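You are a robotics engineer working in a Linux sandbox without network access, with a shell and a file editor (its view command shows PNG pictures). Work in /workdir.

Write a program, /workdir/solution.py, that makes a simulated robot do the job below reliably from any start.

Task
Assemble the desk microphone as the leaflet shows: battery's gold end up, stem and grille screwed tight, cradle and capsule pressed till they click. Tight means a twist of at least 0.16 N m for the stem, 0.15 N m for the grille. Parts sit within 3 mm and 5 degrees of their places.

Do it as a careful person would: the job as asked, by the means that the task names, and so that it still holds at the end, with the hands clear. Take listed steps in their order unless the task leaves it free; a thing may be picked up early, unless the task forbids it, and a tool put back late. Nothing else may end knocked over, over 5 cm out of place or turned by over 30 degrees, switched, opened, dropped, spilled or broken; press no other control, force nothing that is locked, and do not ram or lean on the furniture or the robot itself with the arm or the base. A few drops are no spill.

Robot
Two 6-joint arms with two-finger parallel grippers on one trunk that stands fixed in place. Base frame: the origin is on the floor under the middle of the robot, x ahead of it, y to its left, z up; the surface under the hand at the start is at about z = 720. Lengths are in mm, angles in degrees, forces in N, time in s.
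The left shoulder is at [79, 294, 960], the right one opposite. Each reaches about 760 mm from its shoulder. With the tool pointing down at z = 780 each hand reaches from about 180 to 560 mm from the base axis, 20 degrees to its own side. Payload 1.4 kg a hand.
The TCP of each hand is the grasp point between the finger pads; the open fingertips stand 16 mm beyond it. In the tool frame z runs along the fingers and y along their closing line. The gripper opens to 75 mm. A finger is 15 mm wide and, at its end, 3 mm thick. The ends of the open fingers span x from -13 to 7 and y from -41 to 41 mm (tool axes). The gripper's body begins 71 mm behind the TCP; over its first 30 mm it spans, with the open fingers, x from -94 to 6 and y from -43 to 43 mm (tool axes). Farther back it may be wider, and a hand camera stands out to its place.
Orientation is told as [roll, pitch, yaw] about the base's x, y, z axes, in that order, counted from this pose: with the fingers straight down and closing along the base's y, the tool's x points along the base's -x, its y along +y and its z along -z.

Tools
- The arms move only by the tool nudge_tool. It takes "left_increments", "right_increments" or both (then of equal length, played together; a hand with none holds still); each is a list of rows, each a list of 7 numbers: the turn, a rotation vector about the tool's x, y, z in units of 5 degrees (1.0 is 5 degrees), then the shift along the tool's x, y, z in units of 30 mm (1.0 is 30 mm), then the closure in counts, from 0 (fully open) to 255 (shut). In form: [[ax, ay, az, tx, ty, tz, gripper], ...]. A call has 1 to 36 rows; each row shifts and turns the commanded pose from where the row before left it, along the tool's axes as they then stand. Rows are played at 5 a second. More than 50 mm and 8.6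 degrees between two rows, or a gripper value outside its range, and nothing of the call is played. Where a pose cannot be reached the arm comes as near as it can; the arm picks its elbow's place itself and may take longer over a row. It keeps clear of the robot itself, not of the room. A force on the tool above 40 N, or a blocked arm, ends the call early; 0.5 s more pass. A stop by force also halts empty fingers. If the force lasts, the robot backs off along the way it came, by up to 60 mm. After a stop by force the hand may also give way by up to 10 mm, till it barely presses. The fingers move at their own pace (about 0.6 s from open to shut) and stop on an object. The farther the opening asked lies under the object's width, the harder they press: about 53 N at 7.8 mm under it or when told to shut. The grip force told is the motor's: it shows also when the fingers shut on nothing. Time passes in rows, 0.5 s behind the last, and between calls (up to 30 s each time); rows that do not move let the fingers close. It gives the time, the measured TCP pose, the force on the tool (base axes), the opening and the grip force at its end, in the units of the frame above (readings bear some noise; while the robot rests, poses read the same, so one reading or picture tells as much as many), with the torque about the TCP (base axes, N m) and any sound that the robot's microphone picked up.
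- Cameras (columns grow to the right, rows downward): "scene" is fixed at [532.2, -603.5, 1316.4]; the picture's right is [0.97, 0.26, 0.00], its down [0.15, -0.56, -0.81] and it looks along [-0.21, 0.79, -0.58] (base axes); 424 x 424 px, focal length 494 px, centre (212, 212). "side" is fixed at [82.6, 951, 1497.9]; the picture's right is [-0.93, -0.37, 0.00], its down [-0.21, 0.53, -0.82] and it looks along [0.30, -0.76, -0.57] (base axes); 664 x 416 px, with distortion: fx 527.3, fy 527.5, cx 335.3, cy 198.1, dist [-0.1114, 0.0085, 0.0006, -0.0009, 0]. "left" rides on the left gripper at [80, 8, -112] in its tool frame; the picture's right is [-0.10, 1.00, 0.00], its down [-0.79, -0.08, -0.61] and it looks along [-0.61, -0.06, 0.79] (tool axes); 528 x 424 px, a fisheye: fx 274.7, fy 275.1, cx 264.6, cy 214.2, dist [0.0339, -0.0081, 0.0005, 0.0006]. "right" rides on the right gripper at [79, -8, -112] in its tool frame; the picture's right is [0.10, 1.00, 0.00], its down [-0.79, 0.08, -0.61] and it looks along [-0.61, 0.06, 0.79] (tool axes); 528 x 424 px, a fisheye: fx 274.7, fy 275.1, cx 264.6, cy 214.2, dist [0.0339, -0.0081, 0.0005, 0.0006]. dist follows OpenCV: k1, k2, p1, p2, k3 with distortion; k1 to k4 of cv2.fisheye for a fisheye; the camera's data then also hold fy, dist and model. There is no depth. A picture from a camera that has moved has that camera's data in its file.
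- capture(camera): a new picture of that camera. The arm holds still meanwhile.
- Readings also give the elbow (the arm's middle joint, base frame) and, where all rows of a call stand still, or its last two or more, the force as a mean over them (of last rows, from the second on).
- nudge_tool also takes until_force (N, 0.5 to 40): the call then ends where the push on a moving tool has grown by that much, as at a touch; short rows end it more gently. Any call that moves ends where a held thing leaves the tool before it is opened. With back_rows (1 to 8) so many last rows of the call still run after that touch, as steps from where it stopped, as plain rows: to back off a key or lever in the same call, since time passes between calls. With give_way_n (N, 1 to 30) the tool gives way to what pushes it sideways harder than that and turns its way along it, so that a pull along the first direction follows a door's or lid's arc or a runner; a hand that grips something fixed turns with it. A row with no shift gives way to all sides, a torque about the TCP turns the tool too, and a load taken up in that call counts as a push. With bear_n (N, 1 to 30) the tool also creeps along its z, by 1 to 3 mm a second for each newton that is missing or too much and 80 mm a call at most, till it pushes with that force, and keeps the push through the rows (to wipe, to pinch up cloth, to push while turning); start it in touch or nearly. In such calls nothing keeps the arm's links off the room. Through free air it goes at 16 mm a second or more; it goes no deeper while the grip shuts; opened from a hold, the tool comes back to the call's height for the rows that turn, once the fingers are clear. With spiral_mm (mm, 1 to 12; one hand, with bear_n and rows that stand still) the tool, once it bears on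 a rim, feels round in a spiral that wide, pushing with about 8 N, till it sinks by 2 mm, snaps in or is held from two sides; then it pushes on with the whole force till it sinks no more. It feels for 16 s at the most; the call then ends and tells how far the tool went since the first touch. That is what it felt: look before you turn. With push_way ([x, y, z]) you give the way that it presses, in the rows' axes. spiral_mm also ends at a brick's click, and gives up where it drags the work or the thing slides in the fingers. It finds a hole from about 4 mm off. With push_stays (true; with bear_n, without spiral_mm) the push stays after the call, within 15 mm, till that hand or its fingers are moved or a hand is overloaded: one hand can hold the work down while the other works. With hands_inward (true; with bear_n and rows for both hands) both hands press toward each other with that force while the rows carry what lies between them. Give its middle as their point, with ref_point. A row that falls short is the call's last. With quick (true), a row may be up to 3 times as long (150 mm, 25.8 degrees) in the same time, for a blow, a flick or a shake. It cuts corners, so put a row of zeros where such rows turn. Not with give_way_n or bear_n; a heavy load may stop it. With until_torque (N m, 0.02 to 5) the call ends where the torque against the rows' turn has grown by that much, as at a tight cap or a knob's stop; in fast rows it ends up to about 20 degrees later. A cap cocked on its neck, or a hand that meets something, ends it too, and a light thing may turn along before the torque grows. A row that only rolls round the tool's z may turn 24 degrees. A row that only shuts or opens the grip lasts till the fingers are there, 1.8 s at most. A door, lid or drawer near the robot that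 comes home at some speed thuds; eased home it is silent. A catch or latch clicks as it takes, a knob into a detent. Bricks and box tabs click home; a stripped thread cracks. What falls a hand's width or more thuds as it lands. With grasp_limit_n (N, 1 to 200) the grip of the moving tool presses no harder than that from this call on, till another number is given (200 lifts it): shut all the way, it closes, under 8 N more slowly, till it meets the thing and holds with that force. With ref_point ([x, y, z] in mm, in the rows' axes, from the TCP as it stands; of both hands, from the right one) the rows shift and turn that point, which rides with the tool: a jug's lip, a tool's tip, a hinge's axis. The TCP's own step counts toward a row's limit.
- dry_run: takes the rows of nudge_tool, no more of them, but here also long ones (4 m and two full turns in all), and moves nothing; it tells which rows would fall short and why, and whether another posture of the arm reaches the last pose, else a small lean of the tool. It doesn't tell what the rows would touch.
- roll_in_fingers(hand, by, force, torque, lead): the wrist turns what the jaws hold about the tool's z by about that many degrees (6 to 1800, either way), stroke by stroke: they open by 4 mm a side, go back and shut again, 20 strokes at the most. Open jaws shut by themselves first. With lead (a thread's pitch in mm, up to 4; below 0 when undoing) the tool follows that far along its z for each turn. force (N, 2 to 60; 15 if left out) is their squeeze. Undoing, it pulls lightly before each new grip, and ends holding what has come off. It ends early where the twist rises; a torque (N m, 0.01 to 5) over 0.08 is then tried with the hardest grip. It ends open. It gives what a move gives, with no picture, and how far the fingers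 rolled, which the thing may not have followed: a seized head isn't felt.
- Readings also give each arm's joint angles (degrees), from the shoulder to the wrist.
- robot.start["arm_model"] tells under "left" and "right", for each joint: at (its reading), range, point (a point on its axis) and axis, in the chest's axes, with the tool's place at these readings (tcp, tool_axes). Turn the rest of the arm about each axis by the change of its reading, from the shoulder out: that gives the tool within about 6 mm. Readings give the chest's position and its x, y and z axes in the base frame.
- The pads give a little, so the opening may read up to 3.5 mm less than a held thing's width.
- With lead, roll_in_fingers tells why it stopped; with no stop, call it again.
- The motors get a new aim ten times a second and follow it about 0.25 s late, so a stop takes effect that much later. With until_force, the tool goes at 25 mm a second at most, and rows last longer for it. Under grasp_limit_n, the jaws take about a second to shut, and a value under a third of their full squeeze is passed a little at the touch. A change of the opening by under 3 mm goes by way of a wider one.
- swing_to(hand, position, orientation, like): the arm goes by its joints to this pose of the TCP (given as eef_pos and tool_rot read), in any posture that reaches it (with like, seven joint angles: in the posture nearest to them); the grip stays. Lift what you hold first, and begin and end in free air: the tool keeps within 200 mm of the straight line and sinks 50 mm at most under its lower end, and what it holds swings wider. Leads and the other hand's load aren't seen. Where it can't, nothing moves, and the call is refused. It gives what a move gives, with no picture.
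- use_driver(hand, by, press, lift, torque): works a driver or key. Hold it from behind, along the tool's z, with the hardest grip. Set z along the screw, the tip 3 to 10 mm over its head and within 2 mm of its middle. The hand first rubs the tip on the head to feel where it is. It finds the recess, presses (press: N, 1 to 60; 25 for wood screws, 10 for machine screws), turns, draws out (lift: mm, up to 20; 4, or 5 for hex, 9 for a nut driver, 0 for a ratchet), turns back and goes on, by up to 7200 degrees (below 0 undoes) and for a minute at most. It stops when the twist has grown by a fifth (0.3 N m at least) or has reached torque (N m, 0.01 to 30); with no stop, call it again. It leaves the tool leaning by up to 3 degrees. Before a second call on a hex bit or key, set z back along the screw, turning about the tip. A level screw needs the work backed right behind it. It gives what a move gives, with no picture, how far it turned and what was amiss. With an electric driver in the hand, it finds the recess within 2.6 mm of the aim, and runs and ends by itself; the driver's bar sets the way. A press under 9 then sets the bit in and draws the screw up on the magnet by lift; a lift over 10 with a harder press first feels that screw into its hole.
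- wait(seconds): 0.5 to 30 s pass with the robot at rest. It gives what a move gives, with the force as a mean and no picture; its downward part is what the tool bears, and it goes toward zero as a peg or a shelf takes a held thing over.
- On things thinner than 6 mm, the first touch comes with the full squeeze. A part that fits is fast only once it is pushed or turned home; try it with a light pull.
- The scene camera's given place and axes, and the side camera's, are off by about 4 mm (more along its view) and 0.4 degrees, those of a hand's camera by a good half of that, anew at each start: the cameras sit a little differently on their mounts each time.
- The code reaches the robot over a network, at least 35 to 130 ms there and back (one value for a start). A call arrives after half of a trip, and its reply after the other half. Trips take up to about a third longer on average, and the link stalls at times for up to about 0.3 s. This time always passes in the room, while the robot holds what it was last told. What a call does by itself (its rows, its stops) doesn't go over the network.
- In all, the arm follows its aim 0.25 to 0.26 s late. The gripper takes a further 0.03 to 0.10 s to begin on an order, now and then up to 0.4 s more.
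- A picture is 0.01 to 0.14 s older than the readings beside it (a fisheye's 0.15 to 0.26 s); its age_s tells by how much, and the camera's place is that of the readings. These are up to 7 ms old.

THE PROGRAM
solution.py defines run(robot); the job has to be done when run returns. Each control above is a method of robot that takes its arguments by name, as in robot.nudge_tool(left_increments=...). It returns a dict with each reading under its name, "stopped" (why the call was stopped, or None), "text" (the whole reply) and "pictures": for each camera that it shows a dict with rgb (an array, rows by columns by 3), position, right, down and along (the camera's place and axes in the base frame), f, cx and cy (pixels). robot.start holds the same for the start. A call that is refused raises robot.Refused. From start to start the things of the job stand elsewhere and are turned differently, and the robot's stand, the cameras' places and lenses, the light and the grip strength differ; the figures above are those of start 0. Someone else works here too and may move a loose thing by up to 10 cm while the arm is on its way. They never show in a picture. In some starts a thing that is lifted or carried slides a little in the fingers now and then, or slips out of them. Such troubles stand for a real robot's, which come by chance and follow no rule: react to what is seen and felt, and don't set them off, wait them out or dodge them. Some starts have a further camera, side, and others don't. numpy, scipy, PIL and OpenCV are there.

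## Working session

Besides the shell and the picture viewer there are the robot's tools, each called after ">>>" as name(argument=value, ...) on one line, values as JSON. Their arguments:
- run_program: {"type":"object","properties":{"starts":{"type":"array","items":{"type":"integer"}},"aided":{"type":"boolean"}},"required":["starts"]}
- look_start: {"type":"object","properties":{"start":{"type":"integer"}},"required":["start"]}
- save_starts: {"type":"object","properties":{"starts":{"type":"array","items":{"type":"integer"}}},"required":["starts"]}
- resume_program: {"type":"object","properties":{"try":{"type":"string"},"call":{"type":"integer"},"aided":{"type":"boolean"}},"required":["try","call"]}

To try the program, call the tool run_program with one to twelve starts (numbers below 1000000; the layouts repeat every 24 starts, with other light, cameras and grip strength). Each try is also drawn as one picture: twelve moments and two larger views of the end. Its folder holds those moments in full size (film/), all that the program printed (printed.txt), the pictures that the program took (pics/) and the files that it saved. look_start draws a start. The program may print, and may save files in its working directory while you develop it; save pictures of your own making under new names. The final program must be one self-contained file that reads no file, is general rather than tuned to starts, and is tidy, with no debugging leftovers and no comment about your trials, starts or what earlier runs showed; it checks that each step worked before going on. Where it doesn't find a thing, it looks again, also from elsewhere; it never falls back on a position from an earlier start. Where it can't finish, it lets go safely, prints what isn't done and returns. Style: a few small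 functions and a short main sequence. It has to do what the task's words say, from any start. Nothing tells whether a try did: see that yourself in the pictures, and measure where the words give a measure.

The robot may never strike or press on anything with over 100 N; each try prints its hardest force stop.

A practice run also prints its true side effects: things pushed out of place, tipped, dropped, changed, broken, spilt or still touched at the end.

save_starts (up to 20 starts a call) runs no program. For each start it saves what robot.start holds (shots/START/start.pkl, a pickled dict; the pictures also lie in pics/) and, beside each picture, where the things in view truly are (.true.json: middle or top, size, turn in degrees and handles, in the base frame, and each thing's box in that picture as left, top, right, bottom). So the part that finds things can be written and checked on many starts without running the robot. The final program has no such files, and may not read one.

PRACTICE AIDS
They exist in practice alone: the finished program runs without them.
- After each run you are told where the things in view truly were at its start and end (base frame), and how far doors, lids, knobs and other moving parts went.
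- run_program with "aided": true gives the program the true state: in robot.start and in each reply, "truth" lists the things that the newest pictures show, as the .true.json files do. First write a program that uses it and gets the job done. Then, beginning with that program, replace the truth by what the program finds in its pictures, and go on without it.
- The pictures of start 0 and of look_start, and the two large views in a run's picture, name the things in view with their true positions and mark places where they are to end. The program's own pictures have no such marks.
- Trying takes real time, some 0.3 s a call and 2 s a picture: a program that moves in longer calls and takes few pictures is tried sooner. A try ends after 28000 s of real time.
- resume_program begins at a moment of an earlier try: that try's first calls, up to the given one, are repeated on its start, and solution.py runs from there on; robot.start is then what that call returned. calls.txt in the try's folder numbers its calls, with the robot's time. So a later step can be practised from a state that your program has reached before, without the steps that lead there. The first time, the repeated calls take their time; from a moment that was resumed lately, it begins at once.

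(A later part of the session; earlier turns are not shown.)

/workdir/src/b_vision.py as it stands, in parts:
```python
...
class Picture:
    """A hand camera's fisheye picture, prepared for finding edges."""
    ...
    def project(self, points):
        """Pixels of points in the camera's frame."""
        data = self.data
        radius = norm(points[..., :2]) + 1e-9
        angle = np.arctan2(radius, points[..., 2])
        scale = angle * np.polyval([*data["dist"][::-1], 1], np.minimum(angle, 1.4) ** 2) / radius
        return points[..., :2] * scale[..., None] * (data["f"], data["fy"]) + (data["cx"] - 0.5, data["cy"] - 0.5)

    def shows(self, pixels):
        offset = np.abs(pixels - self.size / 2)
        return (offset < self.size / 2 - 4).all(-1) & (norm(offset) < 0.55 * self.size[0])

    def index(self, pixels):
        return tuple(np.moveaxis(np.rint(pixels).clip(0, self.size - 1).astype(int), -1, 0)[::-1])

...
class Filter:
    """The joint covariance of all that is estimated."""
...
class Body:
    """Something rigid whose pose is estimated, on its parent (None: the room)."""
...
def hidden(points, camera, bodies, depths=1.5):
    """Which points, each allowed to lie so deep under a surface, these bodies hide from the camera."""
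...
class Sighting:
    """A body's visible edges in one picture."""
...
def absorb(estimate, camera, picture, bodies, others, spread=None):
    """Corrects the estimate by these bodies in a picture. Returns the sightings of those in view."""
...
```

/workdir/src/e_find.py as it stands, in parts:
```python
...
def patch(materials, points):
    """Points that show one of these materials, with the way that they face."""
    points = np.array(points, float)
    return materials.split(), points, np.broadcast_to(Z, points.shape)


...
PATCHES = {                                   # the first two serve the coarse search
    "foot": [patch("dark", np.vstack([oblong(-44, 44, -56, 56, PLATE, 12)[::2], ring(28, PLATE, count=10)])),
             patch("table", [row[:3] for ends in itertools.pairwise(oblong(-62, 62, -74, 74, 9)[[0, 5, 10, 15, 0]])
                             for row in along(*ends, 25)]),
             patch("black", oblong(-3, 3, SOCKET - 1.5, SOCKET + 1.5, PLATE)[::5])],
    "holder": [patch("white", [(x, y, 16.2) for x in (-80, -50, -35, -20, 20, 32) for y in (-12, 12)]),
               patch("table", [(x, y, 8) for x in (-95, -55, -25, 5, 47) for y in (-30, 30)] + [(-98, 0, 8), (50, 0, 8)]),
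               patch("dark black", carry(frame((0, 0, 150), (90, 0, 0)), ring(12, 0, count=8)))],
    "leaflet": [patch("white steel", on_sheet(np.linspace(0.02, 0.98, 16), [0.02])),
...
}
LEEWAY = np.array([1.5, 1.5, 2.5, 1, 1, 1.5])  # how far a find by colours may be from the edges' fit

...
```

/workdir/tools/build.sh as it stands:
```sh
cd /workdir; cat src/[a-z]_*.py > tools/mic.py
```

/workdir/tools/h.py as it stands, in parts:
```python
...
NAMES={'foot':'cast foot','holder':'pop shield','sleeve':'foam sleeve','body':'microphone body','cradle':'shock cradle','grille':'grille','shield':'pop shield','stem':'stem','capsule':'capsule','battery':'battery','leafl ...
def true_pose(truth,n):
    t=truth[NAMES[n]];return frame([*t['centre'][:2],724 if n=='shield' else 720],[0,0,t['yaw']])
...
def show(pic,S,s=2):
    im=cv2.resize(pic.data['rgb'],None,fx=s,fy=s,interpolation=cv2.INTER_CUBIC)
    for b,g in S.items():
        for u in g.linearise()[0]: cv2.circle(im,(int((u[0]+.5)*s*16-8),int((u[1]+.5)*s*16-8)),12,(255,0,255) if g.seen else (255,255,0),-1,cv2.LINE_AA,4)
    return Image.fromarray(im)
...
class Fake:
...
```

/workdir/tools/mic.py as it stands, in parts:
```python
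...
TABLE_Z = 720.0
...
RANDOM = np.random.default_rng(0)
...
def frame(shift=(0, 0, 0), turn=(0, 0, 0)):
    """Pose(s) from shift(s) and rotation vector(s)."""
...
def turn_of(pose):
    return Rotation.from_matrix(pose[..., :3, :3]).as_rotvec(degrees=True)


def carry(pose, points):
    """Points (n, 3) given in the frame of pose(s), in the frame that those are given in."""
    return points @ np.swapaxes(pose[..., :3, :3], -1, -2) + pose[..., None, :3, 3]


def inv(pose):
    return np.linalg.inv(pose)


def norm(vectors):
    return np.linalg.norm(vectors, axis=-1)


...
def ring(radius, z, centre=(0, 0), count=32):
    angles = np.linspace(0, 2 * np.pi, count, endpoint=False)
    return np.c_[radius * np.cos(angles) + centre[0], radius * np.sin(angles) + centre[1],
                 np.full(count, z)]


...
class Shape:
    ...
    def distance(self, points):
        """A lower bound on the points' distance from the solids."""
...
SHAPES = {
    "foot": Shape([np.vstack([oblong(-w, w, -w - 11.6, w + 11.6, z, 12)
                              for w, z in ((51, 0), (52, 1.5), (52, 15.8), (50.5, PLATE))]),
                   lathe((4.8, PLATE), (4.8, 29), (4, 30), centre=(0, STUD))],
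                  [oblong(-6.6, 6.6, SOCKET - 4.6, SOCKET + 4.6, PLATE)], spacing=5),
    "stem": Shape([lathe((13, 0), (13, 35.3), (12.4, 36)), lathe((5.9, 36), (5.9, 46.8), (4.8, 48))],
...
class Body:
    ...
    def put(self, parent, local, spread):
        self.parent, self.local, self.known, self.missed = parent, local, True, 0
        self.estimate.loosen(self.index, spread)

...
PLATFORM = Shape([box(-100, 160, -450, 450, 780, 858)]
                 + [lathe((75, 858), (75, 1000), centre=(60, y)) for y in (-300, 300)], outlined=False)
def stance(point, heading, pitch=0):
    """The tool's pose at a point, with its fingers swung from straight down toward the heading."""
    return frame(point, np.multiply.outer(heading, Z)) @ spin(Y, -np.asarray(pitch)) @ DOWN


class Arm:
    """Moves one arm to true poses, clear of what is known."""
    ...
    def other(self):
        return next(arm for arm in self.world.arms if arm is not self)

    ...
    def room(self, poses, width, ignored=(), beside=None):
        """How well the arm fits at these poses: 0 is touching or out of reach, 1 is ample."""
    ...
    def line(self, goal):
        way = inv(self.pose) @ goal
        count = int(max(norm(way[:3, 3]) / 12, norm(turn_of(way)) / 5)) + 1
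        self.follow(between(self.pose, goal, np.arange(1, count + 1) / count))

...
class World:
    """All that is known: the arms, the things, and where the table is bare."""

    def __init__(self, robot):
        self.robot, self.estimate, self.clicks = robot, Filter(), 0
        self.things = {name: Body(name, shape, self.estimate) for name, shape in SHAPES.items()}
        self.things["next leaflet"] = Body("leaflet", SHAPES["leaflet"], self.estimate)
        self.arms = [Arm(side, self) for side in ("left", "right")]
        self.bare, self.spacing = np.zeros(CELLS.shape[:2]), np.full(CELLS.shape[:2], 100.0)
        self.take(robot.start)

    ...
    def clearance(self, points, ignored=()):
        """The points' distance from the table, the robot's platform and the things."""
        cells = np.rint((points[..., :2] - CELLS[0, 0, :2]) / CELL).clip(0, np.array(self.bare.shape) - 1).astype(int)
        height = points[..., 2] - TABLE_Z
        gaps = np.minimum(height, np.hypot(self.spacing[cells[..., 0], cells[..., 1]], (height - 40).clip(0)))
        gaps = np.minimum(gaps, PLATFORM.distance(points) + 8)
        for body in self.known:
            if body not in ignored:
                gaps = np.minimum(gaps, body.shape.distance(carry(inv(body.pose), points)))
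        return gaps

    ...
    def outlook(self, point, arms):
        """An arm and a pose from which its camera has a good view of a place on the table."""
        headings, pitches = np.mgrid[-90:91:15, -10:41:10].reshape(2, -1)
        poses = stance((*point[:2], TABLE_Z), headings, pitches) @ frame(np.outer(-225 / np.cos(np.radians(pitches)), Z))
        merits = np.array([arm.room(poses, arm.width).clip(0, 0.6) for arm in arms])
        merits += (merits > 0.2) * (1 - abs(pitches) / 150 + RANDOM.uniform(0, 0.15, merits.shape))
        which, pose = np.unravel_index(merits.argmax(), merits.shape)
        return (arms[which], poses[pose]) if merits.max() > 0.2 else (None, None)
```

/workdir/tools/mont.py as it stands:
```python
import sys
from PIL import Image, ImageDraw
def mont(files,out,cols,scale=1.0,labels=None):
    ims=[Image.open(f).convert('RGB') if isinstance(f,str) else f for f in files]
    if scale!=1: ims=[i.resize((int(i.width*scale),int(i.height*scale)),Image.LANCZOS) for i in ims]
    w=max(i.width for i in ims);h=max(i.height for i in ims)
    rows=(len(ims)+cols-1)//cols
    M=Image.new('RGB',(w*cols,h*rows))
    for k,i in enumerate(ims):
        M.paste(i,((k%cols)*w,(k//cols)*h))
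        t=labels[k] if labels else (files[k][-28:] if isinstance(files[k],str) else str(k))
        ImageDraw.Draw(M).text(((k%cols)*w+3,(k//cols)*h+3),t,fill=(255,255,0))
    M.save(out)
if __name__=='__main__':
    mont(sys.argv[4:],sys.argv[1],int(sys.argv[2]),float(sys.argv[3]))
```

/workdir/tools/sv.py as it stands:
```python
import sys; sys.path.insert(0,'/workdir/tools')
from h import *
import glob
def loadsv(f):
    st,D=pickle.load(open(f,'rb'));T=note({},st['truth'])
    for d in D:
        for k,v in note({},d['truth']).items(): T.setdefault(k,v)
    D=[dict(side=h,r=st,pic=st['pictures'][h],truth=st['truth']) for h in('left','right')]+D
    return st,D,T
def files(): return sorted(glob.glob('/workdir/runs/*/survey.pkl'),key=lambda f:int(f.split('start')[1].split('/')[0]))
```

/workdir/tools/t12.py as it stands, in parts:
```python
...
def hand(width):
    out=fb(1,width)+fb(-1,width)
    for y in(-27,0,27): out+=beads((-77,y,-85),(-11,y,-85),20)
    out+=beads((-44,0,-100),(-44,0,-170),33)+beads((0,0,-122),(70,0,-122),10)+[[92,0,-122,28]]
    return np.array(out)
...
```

```bash
cd /workdir; python3 - <<'E'
s=open('src/e_find.py').read()
s=s.replace('''               patch("dark black", carry(frame((0, 0, 150), (90, 0, 0)), ring(12, 0, count=8)))],''','''               patch("dark black", np.vstack([ring(2, 21, count=4), ring(3, 16.2, (-66, 0), 4)]))],''')
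a=s.index("LEEWAY =")
s=s[:a]+'''NEEDED = {"foot": 1.42, "holder": 1.3, "leaflet": 1.1, "body": 1.2, "cradle": 1.3, "grille": 1.27,
          "sleeve": 1.2, "capsule": 1.25, "battery": 1.1, "stem": 1.23}       # the rating that counts as a find
LEEWAY = np.array([1.5, 1.5, 2.5, 1, 1, 1.5])  # how far a find by colours may be from the edges' fit


def likeness(patches, poses, camera, picture, others=()):
    """How well the picture's colours fit the patches at these poses (0 to 1)."""
    views, shares = inv(camera.pose) @ poses, []
    eyes = inv(views)[..., None, :3, 3]
    for materials, points, normals in patches:
        pixels = picture.project(carry(views, points))
        weights = (((eyes - points) * normals).sum(-1) / norm(eyes - points)).clip(0) * picture.shows(pixels)
        if others:
            weights *= ~hidden(carry(poses, points), camera, others)
        fits = np.max([picture.materials[name][picture.index(pixels)] for name in materials], axis=0)
        doubt = 0.05 * len(points)
        shares.append(((weights * fits).sum(-1) + 0.3 * doubt) / (weights.sum(-1) + doubt))
    return np.prod(shares, axis=0) ** (1 / len(shares))


def candidates(body, poses, camera, picture):
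    """The few poses near these at which the body's colours fit best."""
    patches = PATCHES[body.name][:4 if body.name == "leaflet" else 2]
    scores = likeness(patches, poses, camera, picture)
    for _ in range(5):
        if not len(scores) or scores.max() < 0.45:
            break
        pose = poses[scores.argmax()]
        scores[(norm(poses[:, :3, 3] - pose[:3, 3]) < 25) & (poses[:, :3, 0] @ pose[:3, 0] > 0.8)] = 0
        for width in (3, 1.5):
            tries = pose @ frame(*np.split(RANDOM.normal(0, width, (150, 6)) * body.freedom, 2, axis=1))
            pose = tries[likeness(patches, tries, camera, picture).argmax()]
        yield pose


def rating(body, pose, camera, picture, others):
    """How well colours and edges fit the body near a pose (0 to 2)."""
    kept, body.local = body.local, pose
    sighting = Sighting(body, camera, picture, [body, *others])
    if len(sighting.points) >= 14:
        sighting.search(LEEWAY)
        fit = pose @ frame(*np.split(sighting.step, 2))
        sighting.score += likeness(PATCHES[body.name], fit, camera, picture, others)
    body.local = kept
    return sighting.score


def poses_in_view(body, camera, picture, others):
    """Poses all over the table at which the picture might show the body."""
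    step, yaws = (10, np.arange(0, 360, 15)) if body.freedom[5] else (5, [0])
    places = table_grid(step).reshape(-1, 3)
    first = PATCHES[body.name][0]
    places = places[likeness([first], frame(places), camera, picture) > (0.15 if body.freedom[5] else 0.31)]
    middles = places + first[1][:, 2].mean() * Z
    keep = picture.shows(picture.project(carry(inv(camera.pose), middles))) & ~hidden(middles, camera, others)
    return frame(places[keep, None], np.outer(yaws, Z)).reshape(-1, 4, 4)


def table_grid(step):
    return np.moveaxis(np.mgrid[130:790:step, -460:500:step, TABLE_Z:TABLE_Z + 1], 0, -1)[:, :, 0]
'''
open('src/e_find.py','w').write(s)
E
cat > src/f_world.py <<'E'


# ---------------------------------------------------------------------------------- world

CELL = 8
CELLS = table_grid(CELL)


class World:
    """All that is known: the arms, the things, and where the table is bare."""

    def __init__(self, robot):
        self.robot, self.estimate, self.clicks = robot, Filter(), 0
        self.things = {name: Body(name, SHAPES[name], self.estimate) for name in (*PATCHES, "shield")}
        self.things["next leaflet"] = Body("leaflet", SHAPES["leaflet"], self.estimate)
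        self.arms = [Arm(side, self) for side in ("left", "right")]
        self.bare = np.zeros(CELLS.shape[:2])
        self.take(robot.start)

    @property
    def known(self):
        return [body for body in self.things.values() if body.known]

    def take(self, reply):
        self.clicks += any(line.startswith("heard") and "snap" in line for line in reply["text"].splitlines())
        for arm in self.arms:
            arm.take(reply)

    def clearance(self, points, ignored=()):
        """The points' distance from the table, the robot's platform and the things."""
        gaps = np.minimum(points[..., 2] - TABLE_Z, PLATFORM.distance(points) + 8)
        for body in self.known:
            if body not in ignored:
                gaps = np.minimum(gaps, body.shape.distance(carry(inv(body.pose), points)))
        return gaps

    def look(self, arm, data=None):
        """Corrects the estimate by a picture from the arm's camera."""
        picture = Picture(data or self.robot.capture(camera=arm.side)["pictures"][arm.side])
        return picture, absorb(self.estimate, arm.camera, picture, arm.hand[:2] + self.known, arm.hand + self.known)

    def survey(self, arm, data=None):
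        """Looks, and searches the picture for all that is unknown or not where it was."""
        picture, sightings = self.look(arm, data)
        for key, body in self.things.items():
            if body.name in PATCHES and body.parent is None:
                self.search(key, arm, picture, sightings.get(body))
        self.map_table(arm, picture)
        return picture, sightings

    def search(self, key, arm, picture, sighting):
        body, holder, camera = self.things[key], self.things["holder"], arm.camera
        others = arm.hand + [other for other in self.known if other is not body and other.parent is not body]
        present = rating(body, body.pose, camera, picture, others) if sighting else 0
        needed = NEEDED[body.name]
        if present > needed - 0.15 or body.name == "leaflet" and (body.known or not holder.known):
            return
        if body.name == "leaflet":                    # both stand behind the holder, to either side
            rows = np.mgrid[0:260:10, 110:210:6, -12:13:3].reshape(3, -1).T
            poses = holder.pose @ frame(rows * (1, 1, 0) - 550 * (key != "leaflet") * X, rows * Z)
        else:
            poses = poses_in_view(body, camera, picture, others)
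        found = [(rating(body, pose, camera, picture, others), pose) for pose in candidates(body, poses, camera, picture)]
        best, pose = max(found, key=lambda pair: pair[0], default=(0, None))
        self.log(key, present, best, pose, sighting)
        if best > needed + 0.1 * (body.known and not sighting):
            body.put(None, pose, body.freedom * (50, 50, 0, 0, 0, 20))
            absorb(self.estimate, camera, picture, [body], [body, *others], LEEWAY)
            shield = self.things["shield"]
            if body is holder and not shield.known:
                shield.put(holder, frame(4 * Z), (0.5, 0.5, 0.3, 2.5, 2.5, 3))
        elif sighting and sighting.share > 0.7 and present < needed - 0.4:
            body.known = False

    def log(self, *a):
        pass

    def map_table(self, arm, picture):
        """Notes where the picture shows bare table (1) and where something unknown (-1)."""
        points = carry(inv(arm.camera.pose), CELLS)
        pixels = picture.project(points)
        seen = picture.shows(pixels) & (norm(points) < 1.6 * (arm.camera.pose[2, 3] - TABLE_Z))
        seen[seen] = ~hidden(CELLS[seen], arm.camera, arm.hand + self.known)
        green = np.maximum(picture.materials["table"], picture.materials["mirror"])[picture.index(pixels)] > 0.15
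        self.bare[seen] = (self.bare + np.where(green, 1, -0.6))[seen].clip(-1, 1)

    def outlook(self, point, arms):
        """An arm and a pose from which its camera has a good view of a place on the table."""
        headings, pitches = np.mgrid[-90:91:15, -10:41:10].reshape(2, -1)
        poses = stance((*point[:2], TABLE_Z), headings, pitches) @ frame(np.outer(-225 / np.cos(np.radians(pitches)), Z))
        merits = np.array([arm.room(poses, arm.width).clip(0, 0.6) for arm in arms])
        merits += (merits > 0.2) * (1 - abs(pitches) / 150 + RANDOM.uniform(0, 0.15, merits.shape))
        which, pose = np.unravel_index(merits.argmax(), merits.shape)
        return (arms[which], poses[pose]) if merits.max() > 0.2 else (None, None)
E
sh tools/build.sh
cat > tools/c7.py <<'E'
import sys; sys.path.insert(0,'/workdir/tools')
from sv import *
from multiprocessing import Pool
def job(i):
    st,D,T=loadsv(files()[i]);w=World(Fake(st));out=[];first={};t0=time.time();logs=[]
    def log(key,present,best,pose,s):
        b=w.things[key]
        if b.known and (best>NEEDED[b.name] or (s and s.share>.7 and present<NEEDED[b.name]-.4)): out.append('pic%d RE %s present %.2f best %.2f share %s d %s'%(j,key,present,best,s and '%.2f'%s.share,pose is not None and (pose-b.pose)[:2,3]))
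        if pose is not None and NAMES[key] in T: logs.append((i,j,key,best,norm((pose-true_pose(T,key))[:2,3]),abs(turn_of(inv(pose)@true_pose(T,key))[2])))
    w.log=log;ims=[]
    for j,d in enumerate(D):
        w.take(d['r']);a=w.arms[d['side']=='right'];pic,S=w.survey(a,d['pic'])
        for k,b in w.things.items():
            if b.known: first.setdefault(k,j)
    s='%2d %4.0fs '%(i,time.time()-t0)
    for k,b in w.things.items():
        if not b.known: s+=' %s:--'%k[:4]
        elif NAMES[k] in T:
            e=inv(true_pose(T,k))@b.pose; s+=' %s:%d/%.0f'%(k[:4],first[k],norm(e[:2,3]))+('/%.0f'%abs(turn_of(e)[2]) if b.freedom[5] else '')
        else: s+=' %s:%d'%(k[:4],first[k])
    return '\n    '.join([s]+out),w.bare,logs
if __name__=='__main__':
    I=list(map(int,sys.argv[1:])) or range(24);R=[]
    for r in Pool(2).imap(job,I): print(r[0],flush=True);R.append(r)
    pickle.dump(R,open('view/c7.pkl','wb'))
    from mont import mont
    mont([Image.fromarray((r[1][::-1,::-1]*127+128).astype(np.uint8)) for r in R],'view/a.png',6,2.4)
E
time OMP_NUM_THREADS=1 OPENBLAS_NUM_THREADS=1 python3 tools/c7.py
```

```text
 0   11s  foot:0/5/0 hold:4/7/2 leaf:4/6/1 body:1/6 crad:0/4 gril:2/8 slee:0/7 caps:0/7 batt:0/5 stem:0/7 shie:4/5 next:4/5/0
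 1   10s  foot:0/6/0 hold:0/5/0 leaf:0/8/1 body:1/5 crad:0/4 gril:1/7 slee:4/7 caps:1/7 batt:0/7 stem:0/5 shie:0/5 next:0/4/0
 2   12s  foot:0/7/2 hold:2/10/1 leaf:2/11/1 body:0/5 crad:0/9 gril:5/6 slee:0/8 caps:0/8 batt:0/10 stem:4/10 shie:2/10 next:4
 3    9s  foot:0/8/0 hold:0/8/0 leaf:0/8/0 body:0/7 crad:1/8 gril:1/8 slee:0/8 caps:0/7 batt:0/7 stem:0/7 shie:0/8 next:0/15/0
 4    7s  foot:0/6/1 hold:0/6/0 leaf:0/5/0 body:0/5 crad:0/8 gril:0/5 slee:0/4 caps:0/5 batt:0/6 stem:0/5 shie:0/6 next:0/107/0
 5   10s  foot:0/1/0 hold:0/1/0 leaf:0/2/1 body:1/2 crad:1/2 gril:0/2 slee:0/1 caps:0/2 batt:0/2 stem:0/2 shie:0/1 next:0/5/1
 6   16s  foot:1/34/1 hold:-- leaf:0/20/0 body:1/29 crad:0/35 gril:0/27 slee:0/43 caps:0/29 batt:0/49 stem:-- shie:0/41 next:0
    pic1 RE holder present 0.67 best 1.18 share 0.86 d [-34.1  22.6]
    pic1 RE grille present 0.60 best 1.34 share 0.97 d [-9.2 30.4]
    pic1 RE sleeve present 0.42 best 1.03 share 0.90 d [-26.8  21.9]
    pic1 RE capsule present 0.53 best 1.53 share 1.00 d [-8.6 39.6]
    pic1 RE battery present 0.35 best 0.00 share 0.94 d False
    pic2 RE cradle present 0.37 best 1.43 share 0.57 d [-23.2  24.6]
    pic3 RE foot present 0.69 best 1.72 share 0.61 d [ 13.7 -47.7]
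    pic3 RE body present 0.40 best 1.34 share 0.85 d [ 34.9 -58.1]
    pic3 RE cradle present 0.41 best 1.68 share 0.82 d [ 20.3 -25.5]
    pic3 RE grille present 0.69 best 1.38 share 0.98 d [  9.4 -29.9]
    pic3 RE capsule present 0.37 best 1.69 share 1.00 d [ 12.7 -38.5]
    pic5 RE foot present 0.60 best 1.54 share 0.95 d [ 4.4 42.6]
    pic5 RE holder present 0.78 best 1.03 share 0.96 d [ -92.9 -335.6]
    pic5 RE body present 0.44 best 1.48 share 0.93 d [-2.4 35.7]
    pic5 RE cradle present 0.76 best 1.43 share 0.82 d [-2.3 23.9]
    pic5 RE grille present 0.53 best 1.29 share 0.88 d [-5.9 36.7]
    pic5 RE capsule present 0.33 best 1.63 share 1.00 d [-2.4 35.7]
    pic5 RE battery present 0.51 best 1.33 share 0.94 d [ 1.3 53.1]
    pic5 RE stem present 0.56 best 0.84 share 0.93 d [ 183.2 -428.7]
 7   13s  foot:1/16/1 hold:3/18/1 leaf:3/41/1 body:0/14 crad:0/18 gril:2/14 slee:0/15 caps:1/16 batt:1/16 stem:0/17 shie:3/18 next:4/24/1
 8   14s  foot:4/17/0 hold:0/18/0 leaf:0/17/0 body:0/17 crad:0/17 gril:2/16 slee:2/16 caps:4/17 batt:0/18 stem:4/18 shie:0/18 next:0/20/0
 9   12s  foot:1/5/1 hold:0/4/0 leaf:0/6/1 body:0/6 crad:0/3 gril:0/5 slee:0/4 caps:1/7 batt:0/4 stem:3/3 shie:0/4 next:0/81/0
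10   18s  foot:3/44/11 hold:0/72/11 leaf:0/42/5 body:0/10 crad:0/31 gril:1/31 slee:0/44 caps:0/54 batt:0/45 stem:0/66 shie:0/72 next:0
    pic1 RE holder present 0.53 best 1.24 share 0.96 d [-41.7 107.5]
    pic1 RE body present 0.39 best 1.45 share 0.89 d [12.4 71.8]
    pic1 RE cradle present 0.52 best 1.48 share 0.85 d [-13.   71.2]
    pic1 RE sleeve present 0.34 best 1.51 share 1.00 d [31.  56.9]
    pic1 RE battery present 0.74 best 1.16 share 0.94 d [-32.7  51.5]
    pic1 RE stem present 0.63 best 0.81 share 0.93 d [52.4 38.1]
    pic2 RE body present 0.39 best 1.40 share 0.93 d [ 34.5 -18.7]
    pic2 RE cradle present 0.58 best 1.33 share 0.33 d [ 32.7 -46.8]
    pic2 RE grille present 0.60 best 1.28 share 1.00 d [ 22.5 -18.2]
    pic2 RE sleeve present 0.31 best 1.48 share 1.00 d [47.8 -7.9]
    pic2 RE capsule present 0.72 best 1.58 share 0.37 d [-1.6 21.6]
    pic2 RE battery present 0.63 best 0.00 share 0.94 d False
    pic3 RE capsule present 0.44 best 1.65 share 1.00 d [  4.7 -22.5]
    pic4 RE cradle present 0.74 best 1.62 share 0.82 d [-19.1 -22.3]
    pic4 RE sleeve present 0.00 best 1.43 share None d [-72.2 -33.9]
    pic5 RE foot present 0.59 best 1.60 share 0.92 d [-17.8  22. ]
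    pic5 RE holder present 0.69 best 1.38 share 0.71 d [-52.1  24.3]
    pic5 RE body present 0.56 best 1.43 share 0.94 d [-10.  -26.9]
    pic5 RE grille present 0.43 best 1.36 share 1.00 d [24.2 46.3]
    pic5 RE capsule present 0.60 best 1.46 share 0.90 d [-27.7  -8.9]
    pic5 RE battery present 0.63 best 1.48 share 0.94 d [-17.4  -3.3]
    pic5 RE stem present 0.41 best 1.34 share 0.93 d [-46.4   1.2]
11   10s  foot:2/9/0 hold:0/11/0 leaf:0/10/0 body:0/9 crad:0/12 gril:0/9 slee:0/9 caps:2/9 batt:0/11 stem:0/12 shie:0/10 next:0/110/3
12   11s  foot:1/4/0 hold:4/3/0 leaf:4/5/0 body:1/5 crad:4/4 gril:2/4 slee:0/3 caps:0/5 batt:0/3 stem:0/3 shie:4/3 next:--
13   13s  foot:0/7/1 hold:3/6/1 leaf:3/9/1 body:1/10 crad:3/8 gril:1/10 slee:1/7 caps:0/7 batt:0/5 stem:1/5 shie:3/7 next:3/9/1
14    9s  foot:0/17/0 hold:0/17/0 leaf:0/18/0 body:0/17 crad:1/18 gril:1/17 slee:0/17 caps:1/18 batt:0/17 stem:0/17 shie:0/17 next:0/18/0
15    8s  foot:0/1/0 hold:0/51/180 leaf:-- body:1/1 crad:0/4 gril:0/1 slee:1/3 caps:0/2 batt:0/4 stem:0/4 shie:0/51 next:3
16    9s  foot:0/4/1 hold:0/6/0 leaf:0/10/2 body:1/3 crad:0/6 gril:4/429 slee:0/6 caps:2/5 batt:0/7 stem:0/5 shie:0/6 next:0/128/1
17    8s  foot:1/12/0 hold:0/13/0 leaf:0/12/1 body:0/10 crad:0/12 gril:0/10 slee:0/11 caps:0/10 batt:1/11 stem:0/13 shie:0/13 next:0
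18   11s  foot:0/10/1 hold:4/11/2 leaf:4/14/1 body:2/12 crad:0/11 gril:1/11 slee:0/12 caps:1/13 batt:0/10 stem:0/11 shie:4/11 next:4/16/1
19    8s  foot:0/9/0 hold:0/7/0 leaf:0/8/0 body:0/9 crad:0/6 gril:1/9 slee:0/10 caps:0/8 batt:0/7 stem:0/7 shie:0/7 next:0/107/0
20   10s  foot:0/6/1 hold:0/7/0 leaf:0/7/0 body:0/3 crad:0/8 gril:2/3 slee:0/3 caps:0/2 batt:0/8 stem:0/8 shie:0/6 next:0/104/6
21    9s  foot:0/3/0 hold:0/4/0 leaf:0/5/0 body:0/4 crad:0/4 gril:2/4 slee:0/4 caps:1/4 batt:0/4 stem:0/3 shie:0/4 next:0/5/0
    pic3 RE grille present 0.00 best 1.35 share None d [-33.6 229. ]
22   10s  foot:2/15/1 hold:3/14/2 leaf:4/18/1 body:0/16 crad:0/10 gril:0/19 slee:0/20 caps:0/12 batt:0/15 stem:0/12 shie:3/14 next:3/126/3
23   10s  foot:0/9/0 hold:0/10/1 leaf:0/9/1 body:0/10 crad:0/12 gril:0/8 slee:0/8 caps:0/10 batt:0/8 stem:0/8 shie:0/10 next:0/15/1
real	2m12.691s
user	4m8.202s
sys	0m8.425s
```

```bash
cd /workdir; cat > tools/c8.py <<'E'
import sys; sys.path.insert(0,'/workdir/tools')
from sv import *
from mont import mont
def overlay(w,a,pic,s=1.5):
    S={}
    for b in a.hand[:2]+w.known:
        g=Sighting(b,a.camera,pic,[o for o in a.hand+w.known if not o.name==b.name=='hand']);g.seen=True
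        if len(g.points): S[b]=g
    return show(pic,S,s)
if __name__=='__main__':
  ims=[];lab=[]
  for arg in sys.argv[1:]:
    i,js=arg.split(':');i=int(i);js=list(map(int,js.split(',')))
    st,D,T=loadsv(files()[i]);w=World(Fake(st))
    def log(key,present,best,pose,s):
        if best>NEEDED[w.things[key].name] and j in js: print(i,j,key,'%.2f'%best,pose[:2,3],true_pose(T,key)[:2,3] if NAMES[key] in T else '',w.arms[0].kin.errors[:6],w.arms[1].kin.errors[:6])
    w.log=log
    for j,d in enumerate(D[:max(js)+1]):
        w.take(d['r']);a=w.arms[d['side']=='right'];pic,S=w.survey(a,d['pic'])
        if j in js: ims.append(overlay(w,a,pic));lab.append('%d %d'%(i,j))
  mont(ims,'view/a.png',2,1,lab)
E
python3 tools/c8.py 6:0 10:0 15:0 16:4 21:2 4:0
```

```text
6 0 holder 1.38 [464.2 188.8] [500. 191.] [0. 0. 0. 0. 0. 0.] [0. 0. 0. 0. 0. 0.]
6 0 leaflet 1.39 [673.6  46.3] [668.  57.] [-0.  -0.7 -0.6 -3.4  0.  -0.1] [0. 0. 0. 0. 0. 0.]
6 0 cradle 1.64 [401.4 156.4] [386. 157.] [-0.1 -0.6 -0.5 -4.5  1.  -0.3] [0. 0. 0. 0. 0. 0.]
6 0 grille 1.36 [ 425.7 -129.7] [ 424. -132.] [-0.  -0.5 -0.5 -4.8  0.9 -0.4] [0. 0. 0. 0. 0. 0.]
6 0 sleeve 1.43 [572.3 186.5] [556. 192.] [-0.  -0.5 -0.5 -4.8  0.9 -0.4] [0. 0. 0. 0. 0. 0.]
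6 0 capsule 1.62 [453.3 -53.6] [444. -50.] [-0.  -0.6 -0.5 -4.8  0.9 -0.4] [0. 0. 0. 0. 0. 0.]
6 0 battery 1.51 [585.7 259. ] [566. 268.] [-0.  -0.6 -0.5 -4.8  0.9 -0.5] [0. 0. 0. 0. 0. 0.]
6 0 stem 1.51 [437.3 312.1] [414. 314.] [-0.  -0.6 -0.5 -4.8  0.9 -0.5] [0. 0. 0. 0. 0. 0.]
6 0 next leaflet 1.35 [709.  635.6]  [-0.  -0.6 -0.5 -4.8  1.  -0.4] [0. 0. 0. 0. 0. 0.]
10 0 holder 1.35 [531.7 170.2] [550. 191.] [0. 0. 0. 0. 0. 0.] [0. 0. 0. 0. 0. 0.]
10 0 leaflet 1.52 [693.6 -23.2] [723.  15.] [-0.  -0.4 -0.3  0.6 -0.7 -0.1] [0. 0. 0. 0. 0. 0.]
10 0 body 1.34 [ 465.8 -122.9] [ 496. -113.] [-0.1 -0.2 -0.2 -1.   0.9 -0.1] [0. 0. 0. 0. 0. 0.]
10 0 cradle 1.66 [401.8   2.5] [419.   9.] [-0.1 -0.3 -0.2 -0.7  0.8 -0.4] [0. 0. 0. 0. 0. 0.]
10 0 sleeve 1.51 [ 384.8 -206.2] [ 422. -197.] [-0.1 -0.3 -0.2 -0.8  0.9 -0.4] [0. 0. 0. 0. 0. 0.]
10 0 capsule 1.67 [377.6 113.4] [384. 117.] [-0.1 -0.3 -0.2 -0.8  0.9 -0.3] [0. 0. 0. 0. 0. 0.]
10 0 battery 1.54 [380.5  68.1] [393.  71.] [-0.1 -0.3 -0.2 -0.8  0.9 -0.4] [0. 0. 0. 0. 0. 0.]
10 0 stem 1.51 [423.  170.2] [423. 179.] [-0.1 -0.3 -0.2 -0.8  0.9 -0.5] [0. 0. 0. 0. 0. 0.]
10 0 next leaflet 1.29 [725.1 479.6]  [-0.1 -0.3 -0.2 -0.9  0.9 -0.6] [0. 0. 0. 0. 0. 0.]
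15 0 foot 1.70 [511.1  48.2] [509.  60.] [0. 0. 0. 0. 0. 0.] [0. 0. 0. 0. 0. 0.]
15 0 holder 1.37 [549.6 247.4] [550. 191.] [-0.  -0.3 -0.2  0.4  1.7 -0. ] [0. 0. 0. 0. 0. 0.]
15 0 cradle 1.60 [438.  277.3] [442. 275.] [-0.  -0.3 -0.3  0.6  1.7  0.1] [0. 0. 0. 0. 0. 0.]
15 0 grille 1.41 [439.2 -41.8] [438. -45.] [-0.  -0.3 -0.2  0.5  1.6  0. ] [0. 0. 0. 0. 0. 0.]
15 0 capsule 1.63 [407.6  38.6] [406.  37.] [-0.  -0.3 -0.2  0.4  1.7  0.1] [0. 0. 0. 0. 0. 0.]
15 0 battery 1.48 [382.9 255.6] [384. 253.] [-0.  -0.3 -0.2  0.3  1.7  0.1] [0. 0. 0. 0. 0. 0.]
15 0 stem 1.41 [656.7 287.7] [656. 283.] [-0.  -0.3 -0.2  0.3  1.7  0.1] [0. 0. 0. 0. 0. 0.]
16 4 grille 1.30 [384.6 134.3] [ 541. -269.] [ 0.2 -0.4 -0.4  2.8  0.5 -0.6] [ 0.2 -0.8 -0.4 -0.3 -0.7  1.2]
21 2 grille 1.40 [ 440.8 -247.2] [ 445. -248.] [-0.4 -0.2 -0.3 -0.7  2.9 -1.1] [ 0.5 -0.  -0.2  1.  -2.4  0.5]
4 0 foot 1.74 [367.6 -39.6] [352. -30.] [0. 0. 0. 0. 0. 0.] [0. 0. 0. 0. 0. 0.]
4 0 holder 1.50 [445.   97.5] [450.  91.] [ 0.  -0.2 -0.1  2.1  1.   0.2] [0. 0. 0. 0. 0. 0.]
4 0 leaflet 1.56 [619. -28.] [619. -40.] [ 0.  -0.2 -0.1  2.3  1.   0.2] [0. 0. 0. 0. 0. 0.]
4 0 cradle 1.42 [312.8 153.2] [321. 153.] [-0.  -0.2 -0.1  2.7  1.3  0.4] [0. 0. 0. 0. 0. 0.]
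4 0 grille 1.47 [ 481.9 -110.6] [ 476. -125.] [-0.  -0.2 -0.1  2.5  1.2  0.7] [0. 0. 0. 0. 0. 0.]
4 0 sleeve 1.52 [ 492.5 -260.1] [ 476. -273.] [-0.  -0.2 -0.1  2.5  1.2  0.6] [0. 0. 0. 0. 0. 0.]
4 0 capsule 1.45 [ 401.4 -235.3] [ 390. -240.] [-0.  -0.2 -0.1  2.5  1.2  0.6] [0. 0. 0. 0. 0. 0.]
4 0 battery 1.50 [455.    2.6] [456.  -8.] [ 0.  -0.2 -0.1  2.5  1.1  0.7] [0. 0. 0. 0. 0. 0.]
4 0 stem 1.51 [493.8 -48.9] [491. -60.] [ 0.  -0.2 -0.1  2.5  1.1  0.6] [0. 0. 0. 0. 0. 0.]
4 0 next leaflet 1.31 [589.6 617.6] [619. 510.] [ 0.  -0.2 -0.1  2.5  1.1  0.6] [0. 0. 0. 0. 0. 0.]
```

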